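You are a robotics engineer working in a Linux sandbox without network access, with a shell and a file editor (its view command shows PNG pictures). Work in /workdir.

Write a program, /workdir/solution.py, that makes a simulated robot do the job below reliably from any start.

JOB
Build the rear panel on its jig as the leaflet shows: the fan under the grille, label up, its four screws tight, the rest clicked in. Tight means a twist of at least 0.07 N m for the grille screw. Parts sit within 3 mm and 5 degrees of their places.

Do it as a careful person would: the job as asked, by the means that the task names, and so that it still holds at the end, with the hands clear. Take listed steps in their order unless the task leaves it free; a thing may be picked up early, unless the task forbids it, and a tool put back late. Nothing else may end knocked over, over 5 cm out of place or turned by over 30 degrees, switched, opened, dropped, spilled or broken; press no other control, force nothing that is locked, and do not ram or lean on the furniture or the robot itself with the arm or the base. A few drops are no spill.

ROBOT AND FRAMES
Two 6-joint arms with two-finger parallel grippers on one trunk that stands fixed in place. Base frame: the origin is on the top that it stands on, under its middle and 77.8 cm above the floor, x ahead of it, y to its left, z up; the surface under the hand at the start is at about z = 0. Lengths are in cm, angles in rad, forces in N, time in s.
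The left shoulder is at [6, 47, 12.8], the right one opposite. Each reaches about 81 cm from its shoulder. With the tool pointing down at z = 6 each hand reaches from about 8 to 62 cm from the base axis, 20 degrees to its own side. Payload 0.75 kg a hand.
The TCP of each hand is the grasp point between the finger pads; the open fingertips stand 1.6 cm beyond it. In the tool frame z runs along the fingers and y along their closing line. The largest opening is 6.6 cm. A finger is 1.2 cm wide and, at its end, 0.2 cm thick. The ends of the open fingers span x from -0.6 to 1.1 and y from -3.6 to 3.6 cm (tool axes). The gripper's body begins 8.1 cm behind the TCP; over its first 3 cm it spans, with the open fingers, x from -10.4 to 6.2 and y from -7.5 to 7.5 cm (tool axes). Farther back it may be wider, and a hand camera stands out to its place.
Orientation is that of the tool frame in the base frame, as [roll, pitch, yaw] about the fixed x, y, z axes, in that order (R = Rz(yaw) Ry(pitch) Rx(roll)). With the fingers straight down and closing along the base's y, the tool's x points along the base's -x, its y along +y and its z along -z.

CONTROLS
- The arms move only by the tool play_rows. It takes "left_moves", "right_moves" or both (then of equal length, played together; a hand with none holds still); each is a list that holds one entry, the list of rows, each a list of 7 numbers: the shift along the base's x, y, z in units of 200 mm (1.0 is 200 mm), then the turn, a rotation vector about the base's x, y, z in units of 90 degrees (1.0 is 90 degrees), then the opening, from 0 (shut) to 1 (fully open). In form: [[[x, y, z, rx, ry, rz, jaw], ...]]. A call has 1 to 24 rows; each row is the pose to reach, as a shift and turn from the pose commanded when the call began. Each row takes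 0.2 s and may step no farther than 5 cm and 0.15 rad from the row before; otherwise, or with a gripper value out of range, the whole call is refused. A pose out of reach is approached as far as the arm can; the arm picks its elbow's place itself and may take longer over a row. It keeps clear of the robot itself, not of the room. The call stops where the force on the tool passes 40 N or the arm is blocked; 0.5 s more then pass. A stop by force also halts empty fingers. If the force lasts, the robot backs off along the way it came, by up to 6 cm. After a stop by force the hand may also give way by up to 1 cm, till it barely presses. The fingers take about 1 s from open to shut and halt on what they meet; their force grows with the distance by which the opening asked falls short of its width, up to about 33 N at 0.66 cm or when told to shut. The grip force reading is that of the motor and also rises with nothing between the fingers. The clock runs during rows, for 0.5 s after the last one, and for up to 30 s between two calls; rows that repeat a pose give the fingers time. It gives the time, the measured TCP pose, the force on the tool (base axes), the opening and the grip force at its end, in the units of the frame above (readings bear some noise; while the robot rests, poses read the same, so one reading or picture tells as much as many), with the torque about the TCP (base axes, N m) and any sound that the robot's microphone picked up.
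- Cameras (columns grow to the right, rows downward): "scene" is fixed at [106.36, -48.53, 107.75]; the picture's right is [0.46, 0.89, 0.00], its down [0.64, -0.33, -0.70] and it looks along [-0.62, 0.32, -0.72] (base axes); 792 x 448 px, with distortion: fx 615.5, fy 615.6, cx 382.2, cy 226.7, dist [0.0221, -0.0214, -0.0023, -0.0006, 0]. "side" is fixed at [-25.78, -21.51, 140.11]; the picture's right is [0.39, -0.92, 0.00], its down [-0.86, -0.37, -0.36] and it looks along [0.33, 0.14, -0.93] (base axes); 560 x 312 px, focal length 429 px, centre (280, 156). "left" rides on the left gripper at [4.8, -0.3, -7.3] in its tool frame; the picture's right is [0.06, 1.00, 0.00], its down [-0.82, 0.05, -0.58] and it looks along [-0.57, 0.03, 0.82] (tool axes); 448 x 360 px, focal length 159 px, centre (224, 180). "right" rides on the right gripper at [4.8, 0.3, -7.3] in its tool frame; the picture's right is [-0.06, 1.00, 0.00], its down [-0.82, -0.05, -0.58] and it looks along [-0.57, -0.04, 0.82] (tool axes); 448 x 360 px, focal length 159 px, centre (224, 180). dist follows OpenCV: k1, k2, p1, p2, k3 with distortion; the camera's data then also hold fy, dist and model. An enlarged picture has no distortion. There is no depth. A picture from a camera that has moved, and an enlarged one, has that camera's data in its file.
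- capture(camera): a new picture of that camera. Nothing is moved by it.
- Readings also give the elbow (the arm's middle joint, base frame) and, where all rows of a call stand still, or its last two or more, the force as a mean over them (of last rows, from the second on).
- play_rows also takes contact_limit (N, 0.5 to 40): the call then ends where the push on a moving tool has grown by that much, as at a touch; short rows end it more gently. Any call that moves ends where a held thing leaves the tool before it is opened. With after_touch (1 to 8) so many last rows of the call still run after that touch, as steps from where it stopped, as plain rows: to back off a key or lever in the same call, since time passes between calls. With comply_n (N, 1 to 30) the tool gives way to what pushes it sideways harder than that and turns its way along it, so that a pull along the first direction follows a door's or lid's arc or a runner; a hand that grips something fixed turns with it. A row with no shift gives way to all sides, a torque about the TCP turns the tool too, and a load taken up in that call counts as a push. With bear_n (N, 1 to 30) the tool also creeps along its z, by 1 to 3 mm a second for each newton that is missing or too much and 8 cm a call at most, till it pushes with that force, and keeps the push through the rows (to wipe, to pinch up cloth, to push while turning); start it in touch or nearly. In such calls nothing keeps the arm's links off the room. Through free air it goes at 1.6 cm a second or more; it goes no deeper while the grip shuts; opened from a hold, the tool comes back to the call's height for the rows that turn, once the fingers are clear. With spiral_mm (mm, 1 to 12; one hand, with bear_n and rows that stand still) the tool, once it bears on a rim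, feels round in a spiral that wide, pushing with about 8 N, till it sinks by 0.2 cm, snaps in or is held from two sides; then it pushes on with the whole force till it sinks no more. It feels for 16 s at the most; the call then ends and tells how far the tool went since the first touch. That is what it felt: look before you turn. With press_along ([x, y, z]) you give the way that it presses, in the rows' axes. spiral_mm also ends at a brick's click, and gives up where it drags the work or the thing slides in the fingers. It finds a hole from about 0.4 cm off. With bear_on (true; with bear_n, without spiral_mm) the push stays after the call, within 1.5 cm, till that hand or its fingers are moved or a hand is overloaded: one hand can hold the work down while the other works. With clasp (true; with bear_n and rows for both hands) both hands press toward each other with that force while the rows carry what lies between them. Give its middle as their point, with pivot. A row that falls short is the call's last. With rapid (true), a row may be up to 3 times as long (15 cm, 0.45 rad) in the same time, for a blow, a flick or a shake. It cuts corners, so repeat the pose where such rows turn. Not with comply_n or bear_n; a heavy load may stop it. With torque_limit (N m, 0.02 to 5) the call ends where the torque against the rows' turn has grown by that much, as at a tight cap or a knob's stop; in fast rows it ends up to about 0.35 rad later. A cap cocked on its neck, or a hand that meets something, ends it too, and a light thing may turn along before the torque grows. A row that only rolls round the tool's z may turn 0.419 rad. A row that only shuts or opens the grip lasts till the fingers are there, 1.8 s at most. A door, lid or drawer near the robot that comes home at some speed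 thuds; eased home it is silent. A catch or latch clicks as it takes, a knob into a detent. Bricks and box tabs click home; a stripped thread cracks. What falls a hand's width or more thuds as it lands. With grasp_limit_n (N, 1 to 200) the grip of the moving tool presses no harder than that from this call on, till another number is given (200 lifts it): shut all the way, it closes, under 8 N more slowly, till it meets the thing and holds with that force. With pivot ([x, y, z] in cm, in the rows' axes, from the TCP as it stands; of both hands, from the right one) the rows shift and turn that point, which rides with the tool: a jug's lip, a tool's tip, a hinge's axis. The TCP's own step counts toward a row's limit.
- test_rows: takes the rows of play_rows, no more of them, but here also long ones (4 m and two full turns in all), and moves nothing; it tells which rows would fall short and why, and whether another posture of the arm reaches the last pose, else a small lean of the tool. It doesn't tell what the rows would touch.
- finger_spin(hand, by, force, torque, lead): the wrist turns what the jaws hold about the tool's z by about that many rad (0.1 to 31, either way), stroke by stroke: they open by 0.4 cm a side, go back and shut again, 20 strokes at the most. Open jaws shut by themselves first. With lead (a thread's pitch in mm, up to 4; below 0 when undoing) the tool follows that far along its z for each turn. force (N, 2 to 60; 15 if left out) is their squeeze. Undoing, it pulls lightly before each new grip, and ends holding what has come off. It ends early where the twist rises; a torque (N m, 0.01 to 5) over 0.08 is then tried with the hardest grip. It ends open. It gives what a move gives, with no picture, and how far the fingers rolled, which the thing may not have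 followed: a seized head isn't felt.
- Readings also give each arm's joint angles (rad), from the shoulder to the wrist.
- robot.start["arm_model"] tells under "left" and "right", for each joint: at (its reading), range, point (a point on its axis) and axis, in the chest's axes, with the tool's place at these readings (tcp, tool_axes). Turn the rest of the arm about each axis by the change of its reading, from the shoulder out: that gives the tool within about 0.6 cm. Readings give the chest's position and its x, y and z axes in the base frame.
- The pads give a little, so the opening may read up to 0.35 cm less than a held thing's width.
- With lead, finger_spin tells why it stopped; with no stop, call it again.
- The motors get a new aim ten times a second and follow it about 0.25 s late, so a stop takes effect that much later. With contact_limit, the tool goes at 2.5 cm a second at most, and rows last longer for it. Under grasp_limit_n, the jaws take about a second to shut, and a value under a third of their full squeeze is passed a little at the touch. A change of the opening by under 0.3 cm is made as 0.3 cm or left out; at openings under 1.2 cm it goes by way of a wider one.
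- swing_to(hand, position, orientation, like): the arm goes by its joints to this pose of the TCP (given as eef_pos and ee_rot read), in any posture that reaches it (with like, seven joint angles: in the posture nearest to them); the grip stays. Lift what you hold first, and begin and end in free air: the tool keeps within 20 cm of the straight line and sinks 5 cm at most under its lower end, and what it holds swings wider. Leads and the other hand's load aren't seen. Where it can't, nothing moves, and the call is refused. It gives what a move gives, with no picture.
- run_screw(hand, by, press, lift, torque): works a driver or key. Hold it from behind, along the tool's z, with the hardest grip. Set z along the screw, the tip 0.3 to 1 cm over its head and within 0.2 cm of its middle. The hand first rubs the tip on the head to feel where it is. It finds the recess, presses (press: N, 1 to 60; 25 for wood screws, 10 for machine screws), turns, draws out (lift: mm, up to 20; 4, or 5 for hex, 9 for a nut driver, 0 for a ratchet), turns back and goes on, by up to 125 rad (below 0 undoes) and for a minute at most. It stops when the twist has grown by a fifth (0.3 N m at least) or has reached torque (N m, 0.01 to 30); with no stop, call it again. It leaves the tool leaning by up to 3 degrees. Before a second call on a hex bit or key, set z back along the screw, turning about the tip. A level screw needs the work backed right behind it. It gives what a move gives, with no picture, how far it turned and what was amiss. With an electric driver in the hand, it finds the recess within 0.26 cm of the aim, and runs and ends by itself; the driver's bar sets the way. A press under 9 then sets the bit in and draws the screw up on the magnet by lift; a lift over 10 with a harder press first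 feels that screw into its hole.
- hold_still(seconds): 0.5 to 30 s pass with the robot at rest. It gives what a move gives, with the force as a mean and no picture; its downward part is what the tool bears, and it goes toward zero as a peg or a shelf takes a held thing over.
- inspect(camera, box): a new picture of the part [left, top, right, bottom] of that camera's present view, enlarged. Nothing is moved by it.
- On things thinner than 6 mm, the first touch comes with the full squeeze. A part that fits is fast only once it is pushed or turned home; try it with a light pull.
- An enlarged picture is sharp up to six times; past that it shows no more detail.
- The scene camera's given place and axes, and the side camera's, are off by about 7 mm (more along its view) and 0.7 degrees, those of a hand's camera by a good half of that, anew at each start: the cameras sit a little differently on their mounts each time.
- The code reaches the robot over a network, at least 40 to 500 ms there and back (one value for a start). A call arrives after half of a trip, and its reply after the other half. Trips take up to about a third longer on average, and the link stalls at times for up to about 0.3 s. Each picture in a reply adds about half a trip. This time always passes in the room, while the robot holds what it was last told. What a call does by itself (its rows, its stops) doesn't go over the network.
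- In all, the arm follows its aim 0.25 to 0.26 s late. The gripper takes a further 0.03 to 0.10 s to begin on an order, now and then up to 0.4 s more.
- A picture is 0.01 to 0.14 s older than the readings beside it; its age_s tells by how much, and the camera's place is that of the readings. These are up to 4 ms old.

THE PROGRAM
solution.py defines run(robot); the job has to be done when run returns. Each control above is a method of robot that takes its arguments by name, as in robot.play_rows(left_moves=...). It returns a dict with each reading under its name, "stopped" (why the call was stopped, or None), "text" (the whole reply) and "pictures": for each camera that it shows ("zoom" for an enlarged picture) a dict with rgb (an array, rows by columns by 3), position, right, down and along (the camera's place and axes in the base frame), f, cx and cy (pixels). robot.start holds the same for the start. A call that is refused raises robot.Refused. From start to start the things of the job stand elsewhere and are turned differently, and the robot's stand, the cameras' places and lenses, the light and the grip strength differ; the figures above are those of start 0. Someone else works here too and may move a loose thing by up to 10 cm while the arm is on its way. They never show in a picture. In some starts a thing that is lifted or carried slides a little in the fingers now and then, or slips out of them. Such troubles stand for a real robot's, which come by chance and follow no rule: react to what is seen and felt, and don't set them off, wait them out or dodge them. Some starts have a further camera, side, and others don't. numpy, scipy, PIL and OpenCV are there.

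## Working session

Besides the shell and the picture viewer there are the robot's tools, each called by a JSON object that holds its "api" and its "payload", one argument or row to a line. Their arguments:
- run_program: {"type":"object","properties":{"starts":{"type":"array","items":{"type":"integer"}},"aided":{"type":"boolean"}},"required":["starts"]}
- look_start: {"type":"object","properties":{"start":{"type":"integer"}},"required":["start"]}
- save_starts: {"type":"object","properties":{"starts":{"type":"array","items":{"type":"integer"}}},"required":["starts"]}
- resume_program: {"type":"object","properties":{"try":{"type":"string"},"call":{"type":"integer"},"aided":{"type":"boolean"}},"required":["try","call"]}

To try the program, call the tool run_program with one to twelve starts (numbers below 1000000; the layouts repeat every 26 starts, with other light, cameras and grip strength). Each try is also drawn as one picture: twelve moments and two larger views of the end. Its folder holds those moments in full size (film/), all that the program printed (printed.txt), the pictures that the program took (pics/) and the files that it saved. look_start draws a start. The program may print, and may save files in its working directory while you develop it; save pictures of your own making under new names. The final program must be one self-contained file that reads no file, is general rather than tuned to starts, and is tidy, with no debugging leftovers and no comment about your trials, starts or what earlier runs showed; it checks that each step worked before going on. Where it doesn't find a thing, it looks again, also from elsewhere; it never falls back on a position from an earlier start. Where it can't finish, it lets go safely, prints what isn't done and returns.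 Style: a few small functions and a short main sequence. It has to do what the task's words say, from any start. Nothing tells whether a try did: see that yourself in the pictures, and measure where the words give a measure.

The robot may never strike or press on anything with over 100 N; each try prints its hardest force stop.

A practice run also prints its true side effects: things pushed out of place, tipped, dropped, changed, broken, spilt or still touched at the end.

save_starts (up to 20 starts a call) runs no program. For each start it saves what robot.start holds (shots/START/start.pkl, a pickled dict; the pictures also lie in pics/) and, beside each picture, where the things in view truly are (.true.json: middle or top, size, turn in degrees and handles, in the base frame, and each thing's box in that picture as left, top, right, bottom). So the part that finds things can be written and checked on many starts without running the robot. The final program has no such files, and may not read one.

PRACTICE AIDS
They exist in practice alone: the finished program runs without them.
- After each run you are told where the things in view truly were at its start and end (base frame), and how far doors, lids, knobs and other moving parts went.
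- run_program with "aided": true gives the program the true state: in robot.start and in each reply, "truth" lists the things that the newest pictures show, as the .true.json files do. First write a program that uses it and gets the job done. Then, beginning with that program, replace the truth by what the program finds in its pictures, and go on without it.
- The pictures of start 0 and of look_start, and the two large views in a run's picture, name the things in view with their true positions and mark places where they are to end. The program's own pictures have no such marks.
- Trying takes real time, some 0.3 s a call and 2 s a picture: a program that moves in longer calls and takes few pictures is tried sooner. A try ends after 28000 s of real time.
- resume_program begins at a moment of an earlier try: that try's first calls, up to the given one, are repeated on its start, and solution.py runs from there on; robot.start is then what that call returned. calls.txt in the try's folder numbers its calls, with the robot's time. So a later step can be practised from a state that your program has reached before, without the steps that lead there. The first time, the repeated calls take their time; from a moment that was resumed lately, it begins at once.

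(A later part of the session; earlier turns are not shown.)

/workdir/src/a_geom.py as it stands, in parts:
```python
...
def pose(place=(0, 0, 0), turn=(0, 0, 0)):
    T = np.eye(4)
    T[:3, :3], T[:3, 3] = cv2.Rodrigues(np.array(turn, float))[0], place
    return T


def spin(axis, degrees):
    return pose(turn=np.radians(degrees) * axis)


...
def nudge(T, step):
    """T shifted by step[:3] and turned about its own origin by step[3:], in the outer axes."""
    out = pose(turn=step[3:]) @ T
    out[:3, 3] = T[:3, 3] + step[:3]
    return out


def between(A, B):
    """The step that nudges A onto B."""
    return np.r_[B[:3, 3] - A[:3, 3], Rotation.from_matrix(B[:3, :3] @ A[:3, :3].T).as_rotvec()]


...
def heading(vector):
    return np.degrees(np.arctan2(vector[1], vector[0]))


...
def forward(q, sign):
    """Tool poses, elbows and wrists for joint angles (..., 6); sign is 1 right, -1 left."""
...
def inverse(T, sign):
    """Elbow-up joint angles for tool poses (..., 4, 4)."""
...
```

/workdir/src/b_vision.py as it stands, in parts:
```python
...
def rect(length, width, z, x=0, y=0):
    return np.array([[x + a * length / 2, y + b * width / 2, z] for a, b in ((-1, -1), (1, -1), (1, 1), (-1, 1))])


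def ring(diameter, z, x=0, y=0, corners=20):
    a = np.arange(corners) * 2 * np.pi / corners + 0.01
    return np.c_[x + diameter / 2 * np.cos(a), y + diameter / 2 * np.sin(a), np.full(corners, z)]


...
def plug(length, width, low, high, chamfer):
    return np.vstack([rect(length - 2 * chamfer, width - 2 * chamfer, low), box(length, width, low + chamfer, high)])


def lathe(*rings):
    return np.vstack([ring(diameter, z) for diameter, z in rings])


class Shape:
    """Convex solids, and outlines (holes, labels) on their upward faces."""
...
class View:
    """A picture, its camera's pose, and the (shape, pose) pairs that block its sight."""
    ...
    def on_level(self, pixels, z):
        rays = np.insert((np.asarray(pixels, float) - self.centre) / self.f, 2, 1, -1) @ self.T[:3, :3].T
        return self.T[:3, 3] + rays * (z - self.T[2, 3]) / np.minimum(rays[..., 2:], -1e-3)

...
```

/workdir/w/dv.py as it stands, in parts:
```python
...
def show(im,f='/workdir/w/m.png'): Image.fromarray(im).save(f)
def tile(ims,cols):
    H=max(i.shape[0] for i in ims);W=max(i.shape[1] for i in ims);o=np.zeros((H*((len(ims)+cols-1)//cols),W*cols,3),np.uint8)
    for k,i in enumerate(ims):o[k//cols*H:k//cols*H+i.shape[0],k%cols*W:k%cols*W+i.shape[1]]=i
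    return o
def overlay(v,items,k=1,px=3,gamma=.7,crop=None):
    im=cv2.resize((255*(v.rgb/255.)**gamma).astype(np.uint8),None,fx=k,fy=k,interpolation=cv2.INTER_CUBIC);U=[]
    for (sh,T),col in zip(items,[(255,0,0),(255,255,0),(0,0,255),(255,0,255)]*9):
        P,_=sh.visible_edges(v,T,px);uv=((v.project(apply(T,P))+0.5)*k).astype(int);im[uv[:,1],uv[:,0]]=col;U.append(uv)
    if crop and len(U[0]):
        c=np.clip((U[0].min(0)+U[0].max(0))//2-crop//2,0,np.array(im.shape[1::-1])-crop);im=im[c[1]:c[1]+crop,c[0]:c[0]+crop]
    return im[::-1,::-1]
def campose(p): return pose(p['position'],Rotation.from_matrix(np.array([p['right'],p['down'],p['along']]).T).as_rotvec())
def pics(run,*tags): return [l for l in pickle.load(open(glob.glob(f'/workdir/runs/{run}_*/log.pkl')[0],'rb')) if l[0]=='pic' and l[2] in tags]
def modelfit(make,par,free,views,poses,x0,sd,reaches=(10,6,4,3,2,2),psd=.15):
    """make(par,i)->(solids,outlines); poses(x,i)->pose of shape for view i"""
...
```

View /workdir/w/m.png

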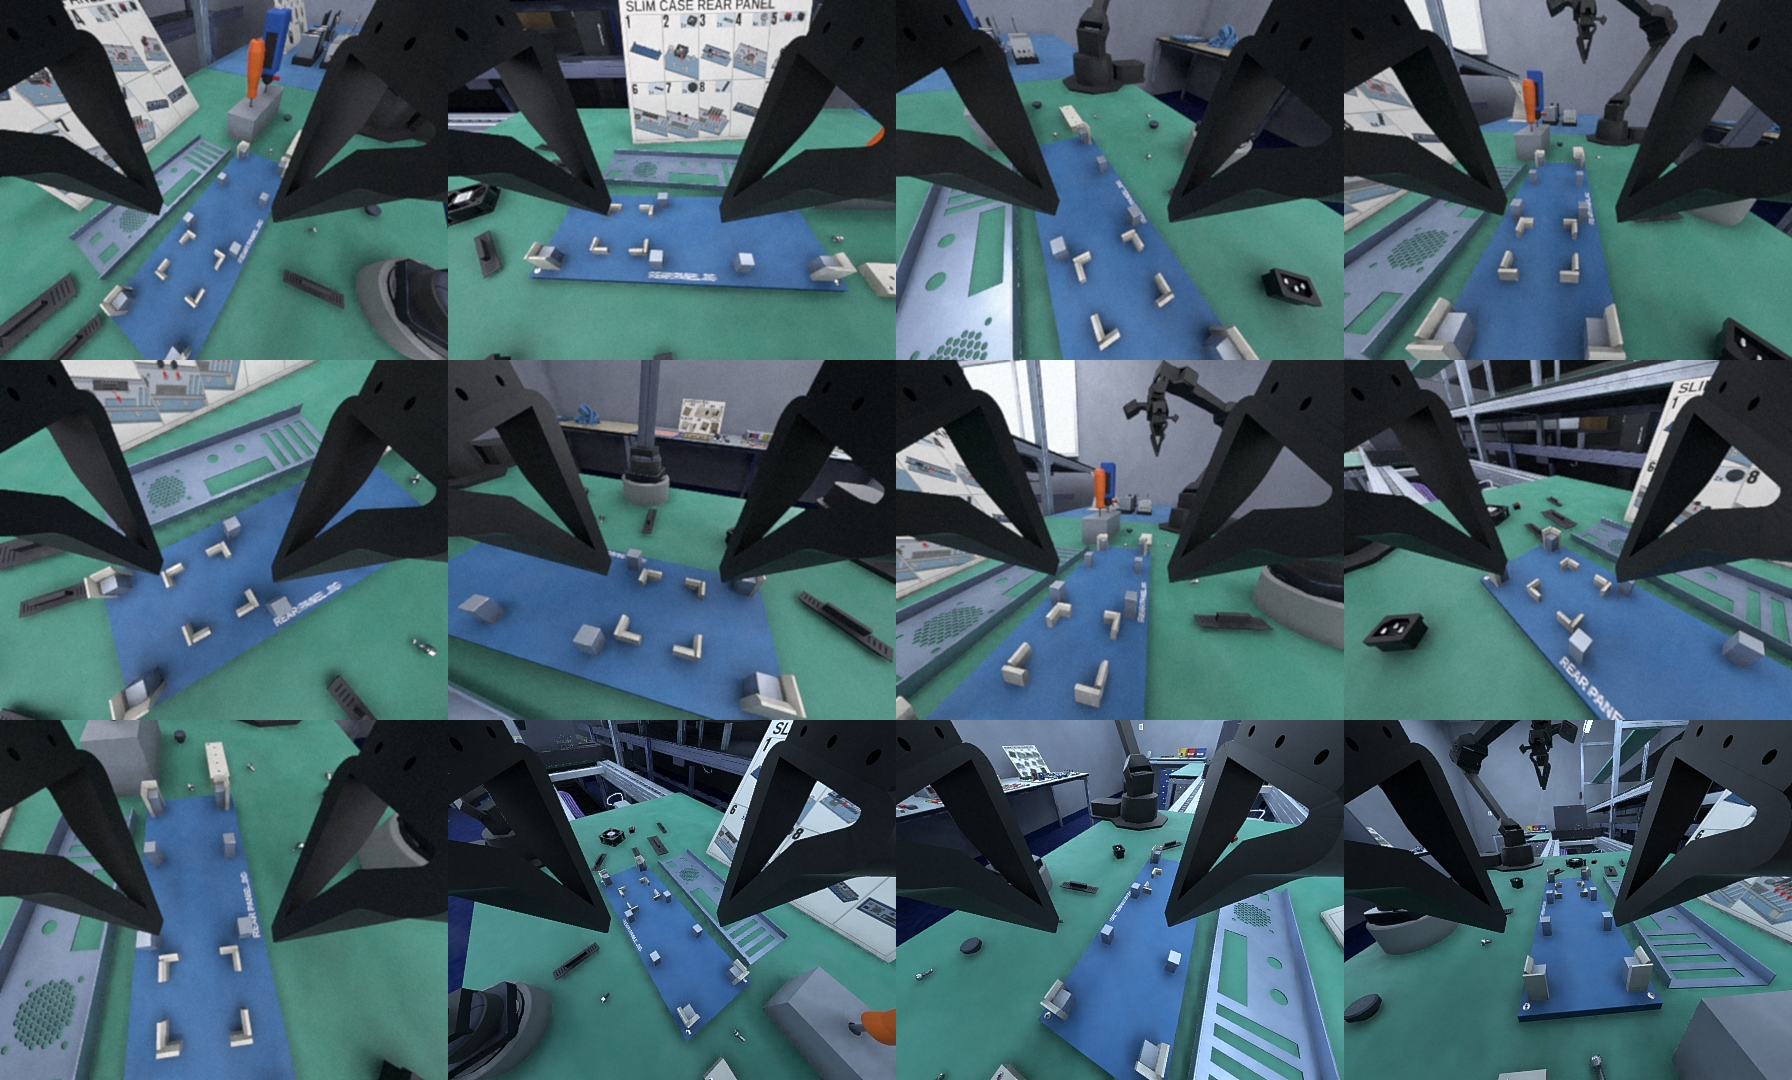

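```bash
cd /workdir/w && cat > cal1.py <<'EOF'
from dv import *
MOUNT={'left':pose((4.78,-.29,-7.24),(-.490,-.4625,1.4597)),'right':pose((4.77,.29,-7.37),(-.4693,-.4983,1.5745))}
SG={'left':-1,'right':1}
FP=dict(xa=-.15,xb=.75,za=1.58,zb=1.78,t=.12,sa=.27,sb=.27,toe=.03,oa=.4,gap=.0)
def finger(p,w,h=3.5):
    out=[]
    for s in (-1,1):
        y=w/2+p['gap']
        out.append(np.array([(p['xa'],s*y,p['za']),(p['xb'],s*y,p['zb']),(p['xa'],s*(y+p['t']),p['za']),(p['xb'],s*(y+p['t']),p['zb']),
          *[(x,s*yy,1.6-h) for x in (p['xa']-h*p['sa'],p['xb']+h*p['sb']) for yy in (y+h*p['toe'],y+p['t']+h*p['oa'])]]))
    return out
def block(w): return Shape([np.vstack([box(1.3,.5,1.9,2.,.3,s*(w/2+.1)),box(6.4,2.8,-8,-3.5,0,s*(w/2+1.3))]) for s in (-1,1)])
def truetool(q,p,side):
    l3=np.sin(q[1]+q[2]);l2=np.sin(q[1]+.2)+.7*l3
    return forward(q+p[:6]+np.r_[0,p[6]*(l2-1),p[7]*(l3-.8),0,0,0],SG[side])[0]
def cam(q,p,side): return truetool(q,p,side)@nudge(MOUNT[side],p[8:14])
def picq(l): return inverse(campose(l[3])@inv(MOUNT[l[1]]),SG[l[1]])
def mkview(l,P):
    q=picq(l);p=P[l[1]];return View(l[3],cam(q,p,l[1]),[(block(l[6]),truetool(q,p,l[1]))])
SD=np.r_[[.04]*6,.008,.008,[.3]*3,[.008]*3]
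def solve(data,P,J):
    J0=pose((*J[:2,3],0),np.radians(heading(J[:3,0]))*Z)
    def un(x): return {'left':x[:14],'right':x[14:28]},nudge(J0,np.r_[x[28:30],0,0,0,x[30]])
    def res(x,raw=False):
        P,J=un(x);o=[]
        for side,q,VT,FT,L in data:
            d=between(FT,VT@inv(cam(q,P[side],side))@J);o.append(d if raw else L@d)
        return np.array(o) if raw else np.r_[np.concatenate(o),x[:28]/np.r_[SD,SD]]
    r=least_squares(res,np.r_[P['left'],P['right'],0,0,0],loss='soft_l1',f_scale=2,x_scale='jac')
    return (*un(r.x),res(r.x,True),np.sqrt(np.diag(inv(r.jac.T@r.jac))))
def blue(v):
    r,g,b=np.moveaxis(v.smooth,-1,0);m=((b-r>.42*b)&(b>g+8)).astype(np.uint8)
    uv=np.stack(np.meshgrid(np.arange(448),np.arange(360)),-1);G=v.on_level(uv,1);m&=(abs(G[...,0]-24)<16)&(abs(G[...,1])<34)
    n,lab,st,_=cv2.connectedComponentsWithStats(cv2.morphologyEx(m,cv2.MORPH_OPEN,np.ones((3,3))));k=1+st[1:,4].argmax()
    c,s,a=cv2.minAreaRect(G[lab==k][:,:2].astype(np.float32));print(c,s,a)
    return [pose((*c,0))@spin(Z,a+90*(s[0]<s[1])+f) for f in (0,180)]
def calibrate(L,J=None,verbose=True):
    P={'left':np.zeros(14),'right':np.zeros(14)};data=[];ims=[]
    for l in L:
        v=mkview(l,P);first=not any(d[0]==l[1] for d in data)
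        G=blue(v) if first else [J]
        f=max((Fit([v],JIG,g,[3,3,3,.1,.1,.1],(14,10,7,5,4,3,2)) for g in G),key=lambda f:f.share)
        if J is None:J=f.T
        if verbose:print(l[1],round(f.share,2),between(J,f.T))
        ims.append(overlay(v,[(JIG,f.T)]))
        if f.share>.35:
            C=inv(f.weight)+np.diag([.02]*3+[.001]*3)**2;data.append((l[1],picq(l),v.T,f.T,np.linalg.cholesky(inv(C)).T));P,J,r,sd=solve(data,P,J)
    if verbose:print(r*[1,1,1,57,57,57]);print(J[:3,3],heading(J[:3,0]),sd[28:])
    for s in P:print(s,np.degrees(P[s][:8]),P[s][8:11],np.degrees(P[s][11:]))
    print('sd',np.degrees(sd[:8]),sd[8:11],np.degrees(sd[11:14]))
    return P,J,ims
if __name__=='__main__':
    P,J,ims=calibrate(pics('011','cal'));pickle.dump((P,J),open('cal5.pkl','wb'));show(tile(ims[:4]+ims[9:13],4))
EOF
time python cal1.py
```

```text
(25.367584228515625, 3.0044403076171875) (13.355600357055664, 37.156837463378906) 1.528021216392517
left 0.82 [0. 0. 0. 0. 0. 0.]
left 0.86 [-0.683 -0.181 -0.111  0.002  0.011  0.   ]
left 0.79 [ 0.062 -0.12   0.004  0.003  0.013 -0.003]
left 0.81 [-0.093  0.058 -0.097 -0.002  0.001  0.002]
left 0.83 [ 0.033 -0.039 -0.053  0.     0.004 -0.001]
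left 0.79 [ 0.003 -0.004 -0.006 -0.     0.008 -0.001]
left 0.84 [ 0.025 -0.001  0.019 -0.002 -0.005  0.001]
left 0.8 [-0.03  -0.01   0.004  0.     0.002  0.   ]
left 0.83 [-0.009 -0.025 -0.004 -0.001 -0.001 -0.001]
(25.761356353759766, 3.543701171875) (13.59500789642334, 37.288673400878906) 0.23068112134933472
right 0.85 [-0.138  0.06   0.186  0.    -0.019 -0.   ]
right 0.87 [ 0.021 -0.619 -0.051 -0.011  0.001  0.   ]
right 0.86 [ 0.131 -0.134  0.019 -0.004 -0.    -0.004]
right 0.87 [0.031 0.039 0.018 0.    0.006 0.001]
right 0.89 [ 0.04  -0.001 -0.016 -0.002  0.001 -0.001]
right 0.91 [-0.012 -0.039  0.034  0.002 -0.003  0.   ]
[[-0.017 -0.032 -0.003  0.108  0.18  -0.102]
 [ 0.016 -0.015 -0.016  0.236 -0.267 -0.003]
 [ 0.001  0.004 -0.006 -0.105 -0.002  0.083]
 [ 0.018  0.006 -0.002  0.053 -0.056 -0.03 ]
 [-0.002  0.004  0.012  0.073 -0.261  0.011]
 [ 0.004 -0.004  0.003  0.004 -0.234  0.048]
 [-0.009  0.007 -0.007  0.115  0.143 -0.006]
 [ 0.007  0.001 -0.008  0.037 -0.136 -0.007]
 [ 0.003  0.015  0.007  0.052  0.042  0.03 ]
 [-0.034 -0.022  0.005 -0.092  0.562  0.018]
 [ 0.014  0.01   0.027  0.154  0.051 -0.009]
 [ 0.002  0.028  0.006  0.186  0.031  0.006]
 [ 0.008 -0.01   0.008  0.055 -0.22  -0.02 ]
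 [-0.011  0.007  0.019  0.128 -0.042  0.005]
 [ 0.008  0.013 -0.009 -0.025  0.102  0.005]]
[25.662  3.118  0.   ] -90.0207382176878 [0.157 0.086 0.004]
left [ 0.281 -0.059  0.142 -1.224  0.313 -0.233 -0.01   0.085] [-0.568 -0.35   0.102] [0.219 0.132 0.072]
right [-0.006  0.242 -0.483  0.832  0.589  0.174 -0.031 -0.064] [ 0.089 -0.398  0.267] [ 0.318 -0.272  0.072]
sd [0.21  0.16  0.187 0.064 0.091 0.497 0.138 0.356] [0.031 0.047 0.043] [0.09  0.093 0.45 ]
real	0m4.761s
user	0m4.848s
sys	0m0.088s
```

```bash
cd /workdir/w && cat > fing2.py <<'EOF'
from cal1 import *
P5,J5=pickle.load(open('cal5.pkl','rb'))
P1,J1,_=calibrate(pics('006','b')+pics('006','a')+pics('007','jig'),pose((25.74,7.8,0))@spin(Z,-90.45),False) if 0 else (None,None,None)
if not os.path.exists('cal1.pkl'):
    import cal1
    J=pose((25.74,7.8,0))@spin(Z,-90.45);P={'left':np.r_[np.radians([-1.262,-0.244,-0.272,2.364,1.767,-0.633]),np.zeros(8)],'right':np.zeros(14)};data=[]
    for l in pics('006','a','b')+pics('007','jig'):
        if l[1]!='left':continue
        v=mkview(l,P);f=Fit([v],JIG,J,[3,3,3,.1,.1,.1],(14,10,7,5,4,3,2))
        if f.share>.6:
            C=inv(f.weight)+np.diag([.02]*3+[.001]*3)**2;data.append((l[1],picq(l),v.T,f.T,np.linalg.cholesky(inv(C)).T));P,J,r,sd=solve(data,P,J)
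    print(len(data),np.degrees(P['left'][:8]),P['left'][8:],J[:3,3]);pickle.dump((P,J),open('cal1.pkl','wb'))
P1,J1=pickle.load(open('cal1.pkl','rb'))
L=[(l,P1,0) for l in pics('006','f','fz')]+[(l,P5,1) for l in pics('011','leaf')[:4]+pics('011','fan')[:2]+pics('011','cal')[:1]]+[(l,P5,2) for l in pics('011','cal')[9:11]+pics('011','hand')[:1]]
views=[View(l[3],nudge(MOUNT[l[1]],P[l[1]][8:14])) for l,P,g in L];W=[l[6] for l,_,_ in L];G=[g for _,_,g in L]
log=pickle.load(open('../runs/011_start5/log.pkl','rb'))
for l in log:
    if l[0]=='move' and l[1]=='left': ql,w=l[4],l[5]['left_gripper_width']
    if l[0]=='pic' and l[2]=='hand':
        v=mkview(l,P5);v.blockers=[];v.T=inv(truetool(ql,P5['left'],'left'))@v.T;views.append(v);W.append(w);G.append(max(G)+1)
for v in views: v.smooth=255*(v.smooth/255)**.5
class Cut:
    def hides(s,eye,P,m): return P[:,2]<-1.3
for v in views: v.blockers=[(Cut(),np.eye(4))]
FP.update(ta=.12,ob=.4,toeb=.03)
def fing(p,w,h=3.5):
    out=[]
    for s in (-1,1):
        y=w/2+p['gap']
        out.append(np.array([(p['xa'],s*y,p['za']),(p['xb'],s*y,p['zb']),(p['xa'],s*(y+p['t']),p['za']),(p['xb'],s*(y+p['t']),p['zb']),
          *[(x,s*yy,1.6-h) for x in (p['xa']-h*p['sa'],p['xb']+h*p['sb']) for yy in (y+h*p['toe'],y+p['t']+h*p['oa'])]]))
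    return out
if __name__=='__main__':
  n=max(G)+1
  ims=[overlay(v,[(Shape(fing(FP,w)),np.eye(4))]) for v,w in zip(views,W)];show(tile(ims[-5:]+ims[1:6:2],4))
  for v,w,g in zip(views,W,G):
    f=Fit([v],Shape(fing(FP,w)),np.eye(4),[.3]*3+[.01]*3,(20,14,10,7,5,4,3,2));print(g,w,round(f.share,2),between(np.eye(4),f.T))
EOF
python fing2.py
```

```text
32 [ 0.    -0.168 -0.382  2.13   1.81  -0.521 -0.165  0.003] [-0.029  0.104  0.197 -0.001  0.003  0.   ] [24.92   7.584  0.   ]
0 6.6 0.85 [ 0.049 -0.002 -0.081 -0.     0.003  0.   ]
0 6.6 0.68 [ 0.047 -0.006  0.025 -0.002  0.002 -0.   ]
0 4.0 0.78 [ 0.083 -0.002 -0.142 -0.     0.002  0.001]
0 4.0 0.61 [ 0.053  0.01  -0.035  0.005  0.013  0.003]
0 2.01 0.75 [ 0.077 -0.007 -0.144  0.     0.002 -0.   ]
0 2.01 0.61 [ 0.034 -0.001  0.008  0.001  0.018  0.002]
0 0.99 0.66 [ 0.048 -0.005 -0.065 -0.     0.002  0.001]
0 0.99 0.57 [ 0.059 -0.004 -0.039 -0.     0.015  0.002]
0 0.0 0.79 [-0.03   0.016 -0.01  -0.     0.001  0.   ]
0 0.0 0.57 [-0.013  0.011 -0.009 -0.006  0.009  0.005]
1 6.55 0.84 [ 0.039 -0.003 -0.194 -0.001  0.003  0.001]
1 6.55 0.43 [ 0.024 -0.084 -0.021  0.008  0.025 -0.007]
1 6.55 0.43 [ 0.089  0.051 -0.065  0.006  0.014 -0.007]
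1 6.55 0.45 [ 0.098  0.039  0.025  0.001 -0.006  0.001]
1 6.55 0.69 [ 0.027 -0.005 -0.044 -0.001  0.006  0.002]
1 6.55 0.7 [ 0.032 -0.007 -0.049 -0.003  0.008  0.003]
1 6.59 0.83 [ 0.038  0.001 -0.143 -0.002  0.003  0.002]
2 6.59 0.8 [ 0.054  0.009 -0.199 -0.     0.002  0.   ]
2 6.59 0.86 [ 0.052  0.006 -0.189 -0.     0.003 -0.   ]
2 6.59 0.69 [ 0.048  0.03  -0.07  -0.004  0.002  0.007]
3 6.59 0.76 [-0.02  -0.094  0.087 -0.002  0.001  0.   ]
4 6.59 0.21 [-0.024 -0.131  0.107 -0.003  0.003  0.   ]
5 6.59 0.49 [-0.238 -0.088  0.12   0.     0.001 -0.001]
6 0.9 0.36 [-0.137 -0.094  0.197  0.007  0.002 -0.003]
7 6.55 0.71 [ 0.199  0.118  0.009 -0.002 -0.001 -0.   ]
```

View /workdir/w/m.png

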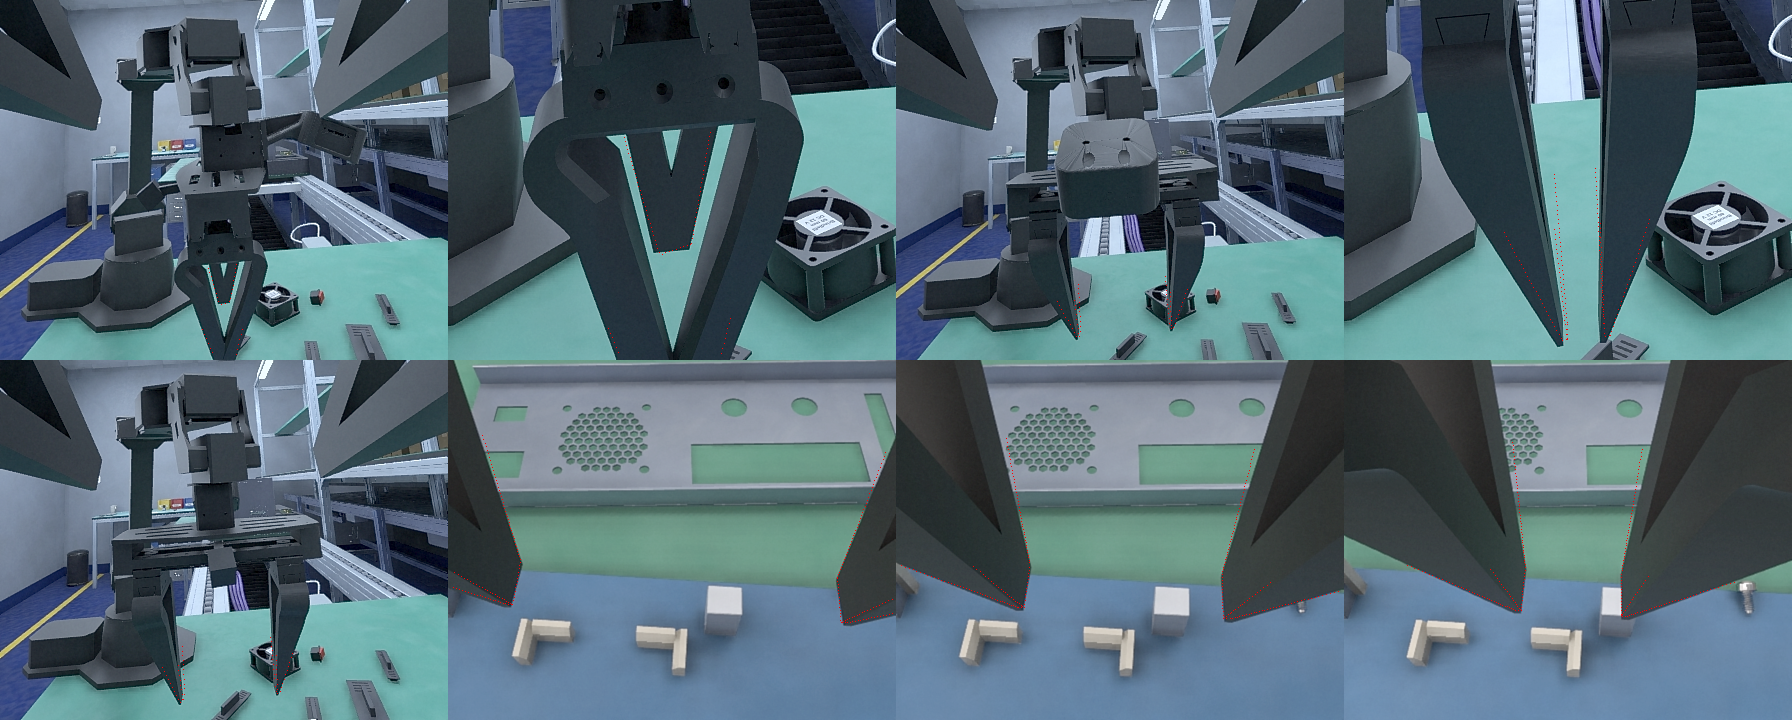

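```bash
cd /workdir/w && cat > fing3.py <<'EOF'
from fing2 import *
n=max(G)+1
x0=np.zeros((n,6));x0[4,:3]=(-.02,-.13,.1);x0[6,:3]=(-.14,-.09,.15)
sd=np.array([[.02,.02,.03,.001,.001,.002]]*3+[[.2,.2,.2,.004,.004,.004]]*(n-3))
par,x=modelfit(lambda p,i:(fing(p,W[i]),[]),FP,['xa','xb','za','zb','t','sa','sb','toe','oa','gap'],views,lambda x,i:nudge(np.eye(4),x.reshape(-1,6)[G[i]]),x0.ravel(),sd.ravel(),(10,7,5,4,3,2,2))
print(x.reshape(-1,6))
ims=[overlay(v,[(Shape(fing(par,w)),nudge(np.eye(4),x.reshape(-1,6)[g]))],px=2) for v,w,g in zip(views,W,G)];show(tile([ims[i] for i in (-4,-2,3,11)],4))
EOF
python fing3.py
cat > v2.py <<'EOF'
from dv import *
ims=[]
for t,k in (('slot',(1,3,4)),('port',(1,3,4)),('inlet',(0,1,3)),('screw',(0,3,4)),('grommet',(0,1))):
    L=pics('007',t);print(t,len(L),[(o['name'],o.get('centre',o.get('middle')),o.get('size'),o.get('turn')) for o in L[0][7] if t in o['name']][:1]);ims+=[(255*(L[i][3]['rgb'][::-1,::-1]/255)**.7).astype(np.uint8)[30:330,40:408] for i in k if i<len(L)]
print([o for o in pics('007','inlet')[0][7] if 'inlet' in o['name']])
show(tile(ims,5),'m2.png')
EOF
python v2.py
```

```text
median 0.226 xa=-0.138(16) xb=0.848(14) za=1.637(26) zb=1.649(25) t=0.155(14) sa=0.363(7) sb=0.197(3) toe=0.101(2) oa=0.465(7) gap=-0.004(4)
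[[ 0.001  0.004  0.048  0.001 -0.    -0.   ]
 [-0.001  0.008  0.004 -0.     0.     0.003]
 [-0.     0.01  -0.05  -0.     0.     0.   ]
 [ 0.057 -0.03   0.019 -0.    -0.     0.   ]
 [ 0.061 -0.108  0.009 -0.001  0.     0.001]
 [-0.068 -0.104 -0.005  0.     0.    -0.   ]
 [-0.048 -0.109 -0.001  0.001 -0.001 -0.001]
 [ 0.076  0.12   0.008 -0.     0.    -0.   ]]Traceback (most recent call last):
  File "/workdir/w/v2.py", line 4, in <module>
    L=pics('007',t);print(t,len(L),[(o['name'],o.get('centre',o.get('middle')),o.get('size'),o.get('turn')) for o in L[0][7] if t in o['name']][:1]);ims+=[(255*(L[i][3]['rgb'][::-1,::-1]/255)**.7).astype(np.uint8)[30:330,40:408] for i in k if i<len(L)]
                                                                                                                     ~~~~^^^
TypeError: 'NoneType' object is not iterable
```

View /workdir/w/m2.png

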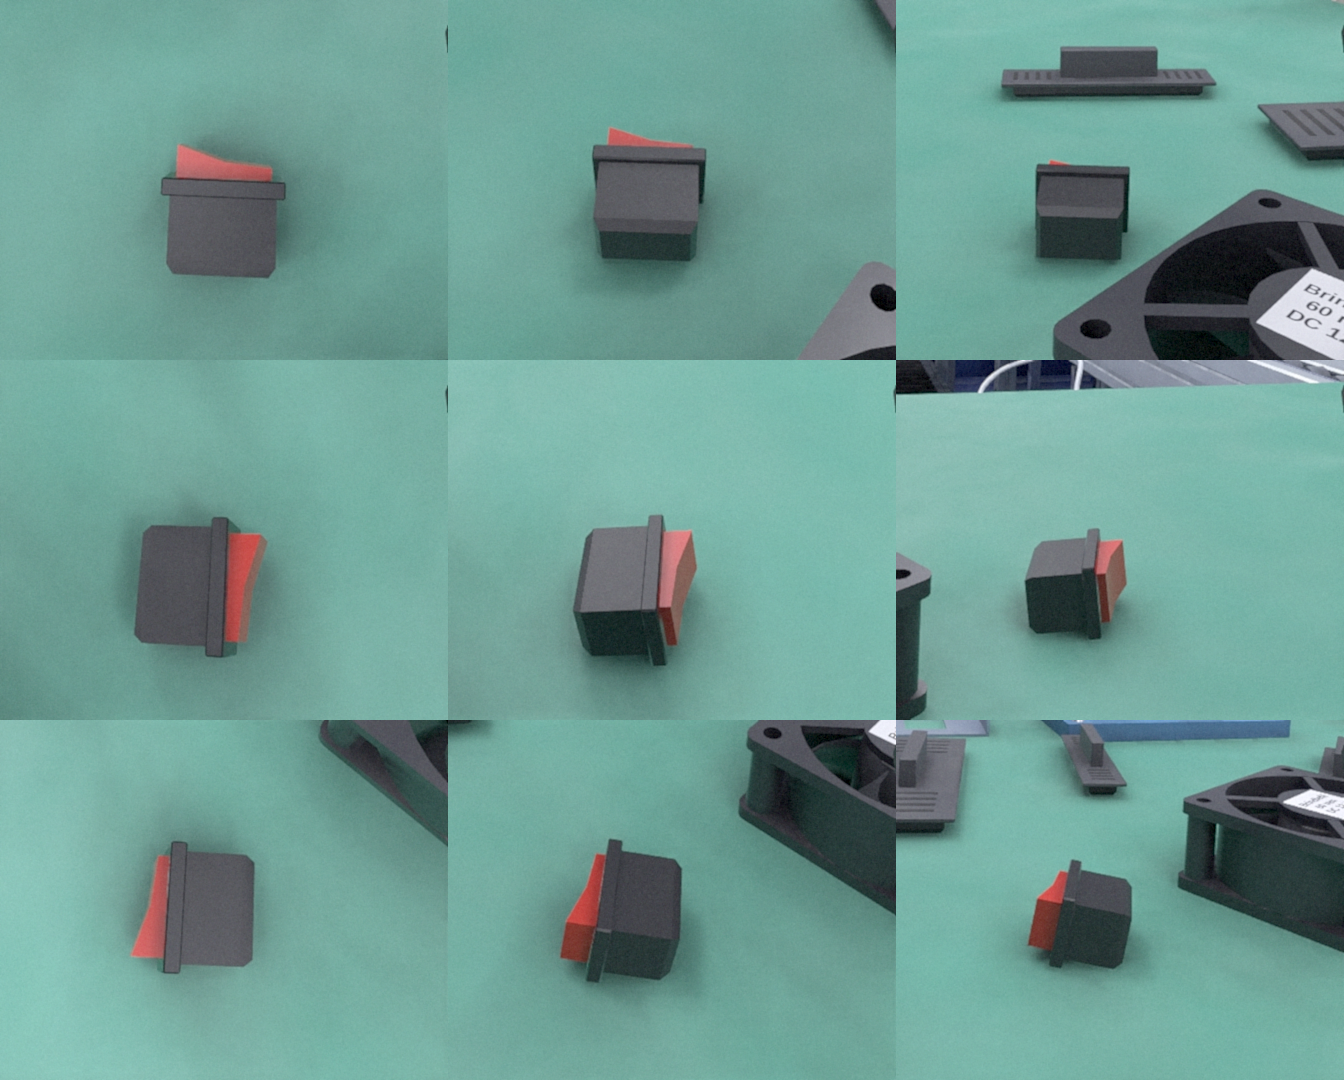

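```bash
cd /workdir/w && cat > v2.py <<'EOF'
from dv import *
ims=[]
for t,k in (('slot',(1,3,4)),('port',(1,3,4)),('inlet',(0,1,3)),('screw',(0,3,4)),('grommet',(0,1))):
    L=pics('007',t);ims+=[(255*(L[i][3]['rgb'][::-1,::-1]/255)**.7).astype(np.uint8)[30:330,40:408] for i in k if i<len(L)]
show(tile(ims,5),'m2.png')
import json
d=json.load(open(glob.glob('../shots/1/pics/*scene.true.json')[0]));print([o for o in (d if isinstance(d,list) else d['things']) if o['name'] in('power inlet','grille screw')][:2])
EOF
python v2.py
```

```text
[{'name': 'grille screw', 'centre': [11.7, -6.6, 0.4], 'size': [0.9, 0.9, 1.4], 'yaw': -133.0, 'tilt': 75, 'foot_top_z': [-0.3, 1.0], 'box': [382, 317, 388, 325]}, {'name': 'grille screw', 'centre': [15.2, -9.6, 0.4], 'size': [0.9, 0.9, 1.4], 'yaw': -131.0, 'tilt': 75, 'foot_top_z': [-0.3, 1.0], 'box': [406, 323, 411, 331]}]
```

View /workdir/w/m2.png

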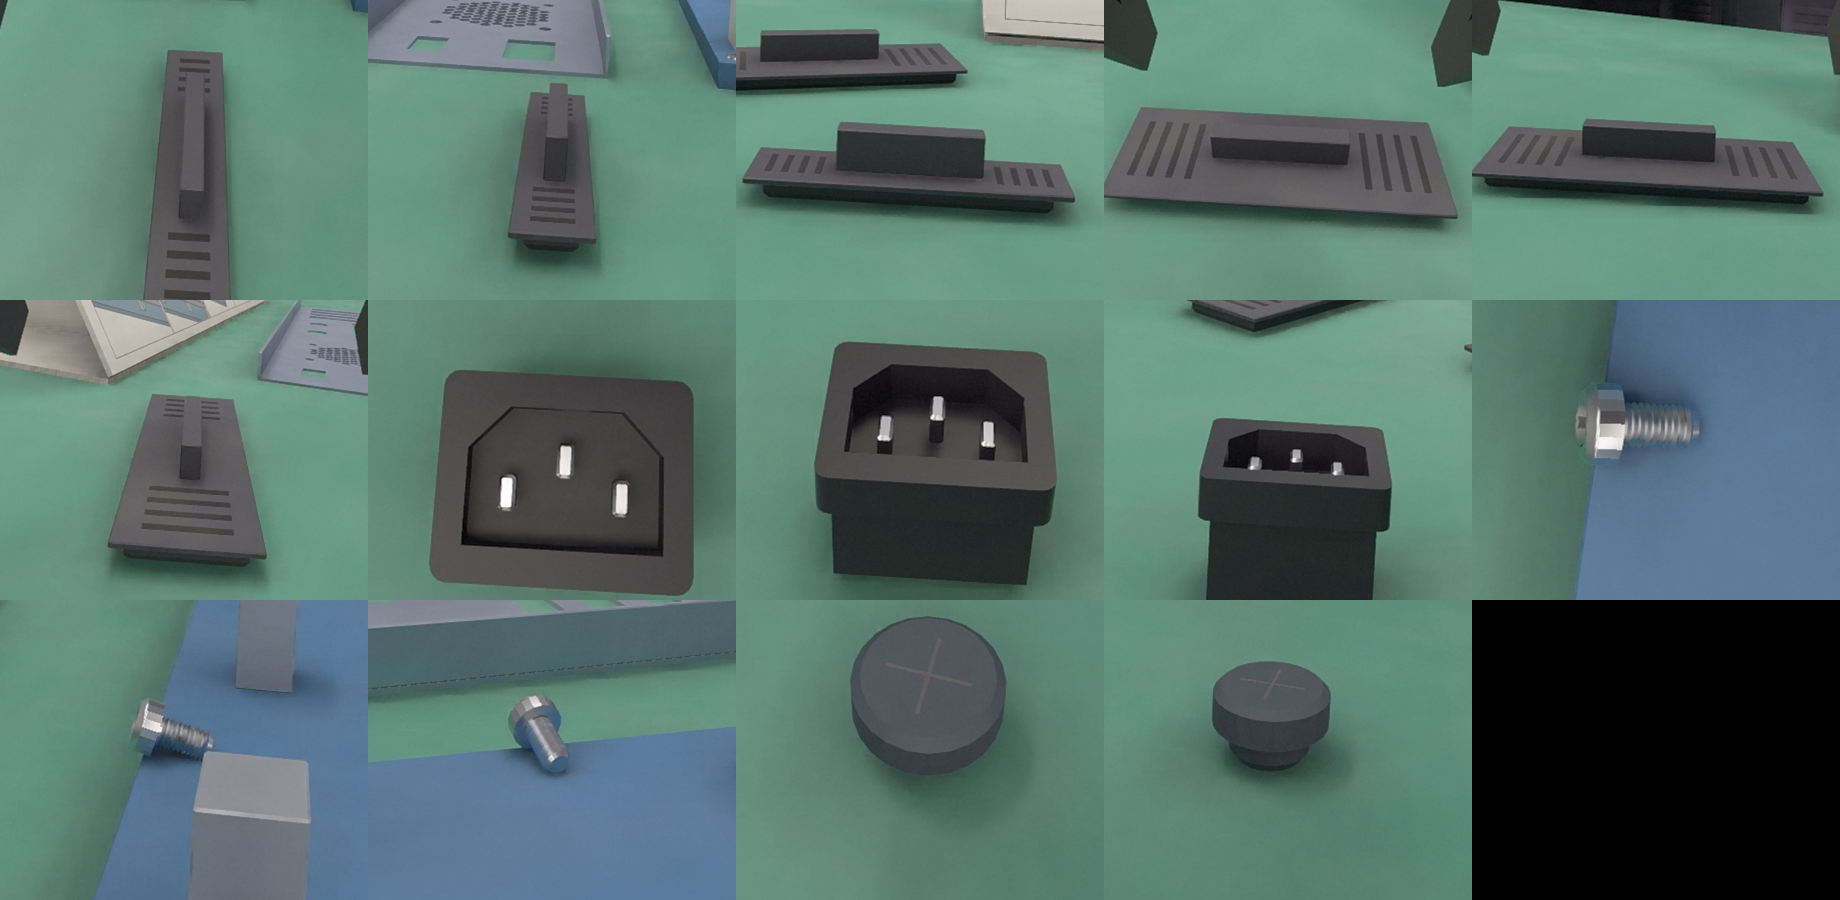

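```bash
cd /workdir/w && cat > parts1.py <<'EOF'
from cal1 import *
P5,J5=pickle.load(open('cal5.pkl','rb'));P1,J1=pickle.load(open('cal1.pkl','rb'));P1['left'][0]=np.radians(-1.262)
def rounded(l,w,r,z): return np.array([(a*(l/2-r+r*np.cos(t)),b*(w/2-r+r*np.sin(t)),z) for a in(-1,1) for b in(-1,1) for t in np.radians([0,30,60,90])])
def blank(p,i): return [plug(p['pl'],p['pw'],0,p['z1'],p['c']),box(p['l'],p['w'],p['z1'],p['z2']),box(p['rl'],p['rw'],p['z2'],p['z3'])],[]
def inlet(p,i):
    a,b,c,z=p['a'],p['b'],p['cc'],p['z2']
    return [plug(p['pl'],p['pw'],0,p['z1'],p['c']),np.vstack([rounded(p['l'],p['w'],p['r'],h) for h in(p['z1'],z)])],[np.array([(-a,-b,z),(a,-b,z),(a,b-c,z),(a-c,b,z),(c-a,b,z),(-a,b-c,z)])]
def rocker(p,i):
    pad=lambda x0,x1,h0,h1:np.array([(x,y,z) for x,h in((x0,h0),(x1,h1)) for y in(-p['b'],p['b']) for z in(p['z2'],h)])
    return [plug(p['pl'],p['pw'],0,p['z1'],p['c']),box(p['l'],p['w'],p['z1'],p['z2']),pad(-p['a'],0,p['h0'],p['h1']),pad(0,p['a'],p['h1'],p['h2'])],[]
def grommet(p,i): return [lathe((p['d0'],0),(p['d1'],p['c']),(p['d1'],p['z1'])),lathe((p['d2'],p['z1']),(p['d2'],p['z2']),(p['d3'],p['z3']))],[]
def fan(p,i):
    h=p['h'];return [np.vstack([rounded(p['l'],p['l'],p['r'],z) for z in zz]) for zz in((0,p['t']),(h-p['t'],h))]+[lathe((p['bd'],p['t']),(p['bd'],h-p['t']))]+[np.vstack([ring(p['pd'],z,a*2.5,b*2.5,10) for z in (p['t'],h-p['t'])]) for a in(-1,1) for b in(-1,1)],[rect(p['lab'],p['lab'],h+.02),ring(p['od'],h,corners=32)]+[ring(p['hd'],h,a*p['hx'],b*p['hx'],10) for a in(-1,1) for b in(-1,1)]
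S={'slot':(blank,dict(pl=7,pw=1.1,c=.12,l=7.8,w=1.7,rl=3.6,rw=.4,z1=.5,z2=.7,z3=1.7),'007',P1,pose((37.4,34,0))@spin(Z,-86)),
'port':(blank,dict(pl=9.95,pw=2.95,c=.12,l=10.6,w=3.6,rl=4.4,rw=.45,z1=.5,z2=.7,z3=1.7),'007',P1,pose((45.8,38.3,0))@spin(Z,-70)),
'inlet':(inlet,dict(pl=2.7,pw=1.95,c=.15,l=3.1,w=2.4,r=.25,z1=1.7,z2=2.5,a=1.2,b=.8,cc=.45),'007',P1,pose((29.9,48.1,0))@spin(Z,-120)),
'grommet':(grommet,dict(d0=1.3,d1=1.58,c=.2,z1=.7,d2=2.3,z2=1.3,d3=2.1,z3=1.4),'007',P1,pose((12.2,-15.3,0))),
'rocker':(rocker,dict(pl=1.92,pw=1.3,c=.15,l=2.2,w=1.6,z1=1.35,z2=1.65,a=.83,b=.55,h0=1.85,h1=1.93,h2=2.2),'011',P5,pose((37.5,40.1,.8))@spin(Z,69)@spin(X,82)@pose((0,0,-1.1))),
'fan':(fan,dict(l=6,r=.3,t=.35,h=2.5,bd=5.9,pd=.8,lab=1.8,od=5.6,hd=.38,hx=2.5),'011',P5,pose((29.9,38.7,0))@spin(Z,-150))}
ims=[]
for k in sys.argv[1:]:
    make,par,run,P,T=S[k];V=[mkview(l,P) for l in pics(run,k)];n=len(V);sh=Shape(*make(par,0))
    x0=np.array([between(T,Fit([v],sh,T,[.3,.3,.1,.01,.01,.03],(24,16,10,6,4)).T)[:3] for v in V]);m=np.median(x0,0);T=pose(m)@T
    x0=np.r_[np.zeros(6),(x0-m).ravel()*0];sd=np.r_[.2,.2,.2,[.03 if k=='rocker' else .004]*2,.03,[.025]*3*n]
    po=lambda x,i:nudge(T,x[:6]+np.r_[x[6+3*i:9+3*i],0,0,0])
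    print(k,m);par,x=modelfit(make,par,list(par),V,po,x0,sd,(12,9,6,4,3,2,2));print(x[:6],x[6:].std())
    ims+=[overlay(V[i],[(Shape(*make(par,0)),po(x,i))],px=3,crop=300) for i in (1,n-1)]
show(tile(ims,6))
EOF
time python parts1.py slot port inlet grommet rocker fan
```

```text
slot [-0.255  0.125  0.054]
median 0.194 pl=6.990(19) pw=0.899(11) c=0.018(19) l=7.828(15) w=1.719(5) rl=3.597(14) rw=0.468(7) z1=0.634(16) z2=0.633(16) z3=1.673(17)
[-0.006 -0.017  0.038  0.003 -0.007  0.017] 0.018099195652855414
port [-0.283  0.241  0.134]
median 0.142 pl=9.452(17) pw=3.618(7) c=0.408(40) l=10.622(17) w=3.617(7) rl=4.387(21) rw=0.561(9) z1=0.794(39) z2=0.794(39) z3=1.823(40)
[-0.004  0.001 -0.122  0.002 -0.006  0.007] 0.01957534228902662
inlet [-0.057  0.049  0.106]Traceback (most recent call last):
  File "/workdir/w/parts1.py", line 26, in <module>
    print(k,m);par,x=modelfit(make,par,list(par),V,po,x0,sd,(12,9,6,4,3,2,2));print(x[:6],x[6:].std())
                     ~~~~~~~~^^^^^^^^^^^^^^^^^^^^^^^^^^^^^^^^^^^^^^^^^^^^^^^^
  File "/workdir/w/dv.py", line 28, in modelfit
    obs.append((sh.edges[e],t[np.arange(len(e)),e][:,None],*v.find_edges(apply(T,P),D@T[:3,:3].T,reach)))
                                                            ~~~~~~~~~~~~^^^^^^^^^^^^^^^^^^^^^^^^^^^^^^^
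  File "/workdir/src/b_vision.py", line 109, in find_edges
    profile = sum(self.colours(lines + side * along[:, None]) for side in (-1.3, 0, 1.3)) / 3
              ~~~^^^^^^^^^^^^^^^^^^^^^^^^^^^^^^^^^^^^^^^^^^^^^^^^^^^^^^^^^^^^^^^^^^^^^^^^
  File "/workdir/src/b_vision.py", line 109, in <genexpr>
    profile = sum(self.colours(lines + side * along[:, None]) for side in (-1.3, 0, 1.3)) / 3
                  ~~~~~~~~~~~~^^^^^^^^^^^^^^^^^^^^^^^^^^^^^^^
  File "/workdir/src/b_vision.py", line 99, in colours
    return cv2.remap(self.smooth, u, v, cv2.INTER_CUBIC, borderMode=cv2.BORDER_REPLICATE)
           ~~~~~~~~~^^^^^^^^^^^^^^^^^^^^^^^^^^^^^^^^^^^^^^^^^^^^^^^^^^^^^^^^^^^^^^^^^^^^^
cv2.error: OpenCV(4.12.0) /io/opencv/modules/imgproc/src/imgwarp.cpp:1703: error: (-215:Assertion failed) !_map1.empty() in function 'remap'


real	0m2.495s
user	0m4.421s
sys	0m0.056s
```

View /workdir/w/m.png

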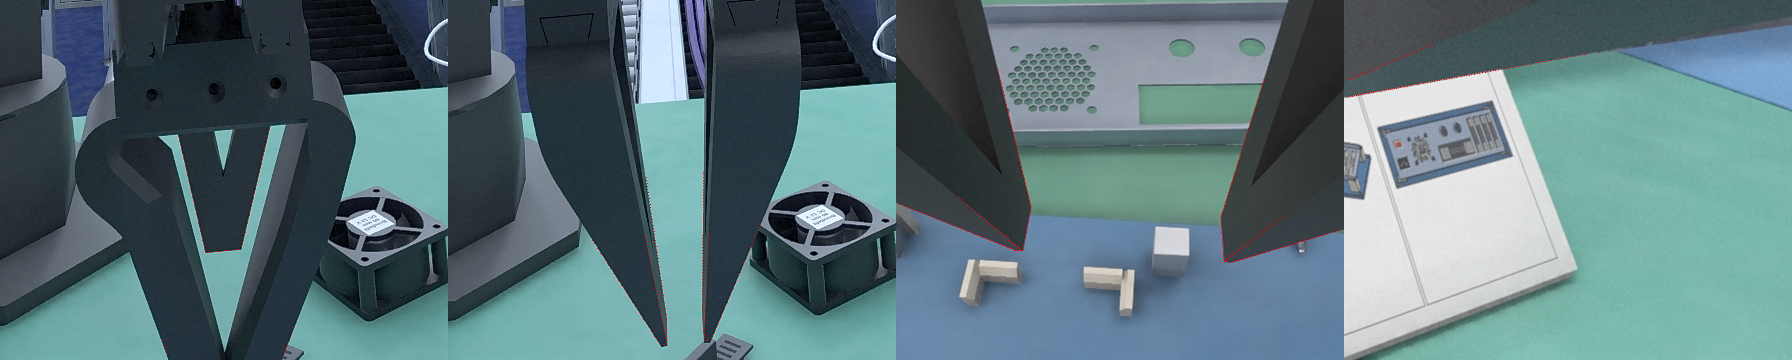

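```bash
cd /workdir/w && python - <<'EOF'
s=open('parts1.py').read()
s=s.replace("for l in pics(run,k)];","for l in pics(run,k)][:4 if k=='inlet' else 9];")
s=s.replace("(12,9,6,4,3,2,2));print","(4,3,3,2,2,2) if k in('slot','port') else (9,6,4,3,2,2),.08);print")
s=s.replace("rl=3.6,rw=.4,z1=.5,z2=.7,z3=1.7","rl=3.6,rw=.48,z1=.55,z2=.7,z3=1.7").replace("rl=4.4,rw=.45,z1=.5,z2=.7","rl=4.4,rw=.55,z1=.55,z2=.7")
s=s.replace("(x0-m).ravel()*0]","np.clip(x0-m,-.04,.04).ravel()]")
open('parts1.py','w').write(s)
EOF
python parts1.py slot port inlet grommet rocker fan
```

```text
slot [-0.256  0.111  0.057]
median 0.202 pl=7.000(19) pw=0.901(11) c=0.024(19) l=7.831(15) w=1.718(5) rl=3.599(14) rw=0.469(7) z1=0.637(15) z2=0.636(15) z3=1.678(16)
[-0.007 -0.01   0.031  0.003 -0.007  0.017] 0.025540805110098253
port [-0.281  0.241  0.143]
median 0.084 pl=9.879(37) pw=2.868(25) c=0.023(21) l=10.646(17) w=3.624(7) rl=4.396(21) rw=0.563(9) z1=0.602(18) z2=0.607(18) z3=1.643(19)
[ 0.003  0.002  0.044  0.002 -0.006  0.007] 0.025220024234745595
inlet [-0.175  0.077  0.107]
median 0.078 pl=2.773(10) pw=1.730(27) c=0.012(21) l=3.143(7) w=2.440(9) r=0.193(16) z1=1.823(20) z2=2.533(18) a=1.210(4) b=0.802(4) cc=0.496(10)
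[ 0.065 -0.041 -0.126  0.    -0.007  0.006] 0.06502165832684821
grommet [ 0.221 -0.006 -0.07 ]
median 0.21 d0=1.282(63) d1=1.591(42) c=0.206(32) z1=0.707(27) d2=2.292(16) z2=1.300(80) d3=2.296(12) z3=1.311(26)
[-0.001 -0.019 -0.033 -0.001 -0.001 -0.003] 0.039114615904211524
rocker [-0.121  0.063 -0.101]
median 0.23 pl=1.900(5) pw=1.282(8) c=0.149(5) l=2.198(14) w=1.510(16) z1=1.599(4) z2=1.598(4) a=0.856(5) b=0.559(7) h0=1.803(7) h1=1.887(6) h2=2.152(6)
[-0.108  0.053  0.005  0.004  0.01  -0.005] 0.022763907844935517
fan [-0.233  0.094 -0.071]
median 0.12 l=5.978(7) r=0.306(17) t=0.008(5) h=2.490(8) bd=6.103(13) pd=1.063(11) lab=1.823(8) od=5.671(7) hd=0.408(9) hx=2.491(5)
[-0.008 -0.003  0.013 -0.001  0.002 -0.001] 0.02689373795677976
```

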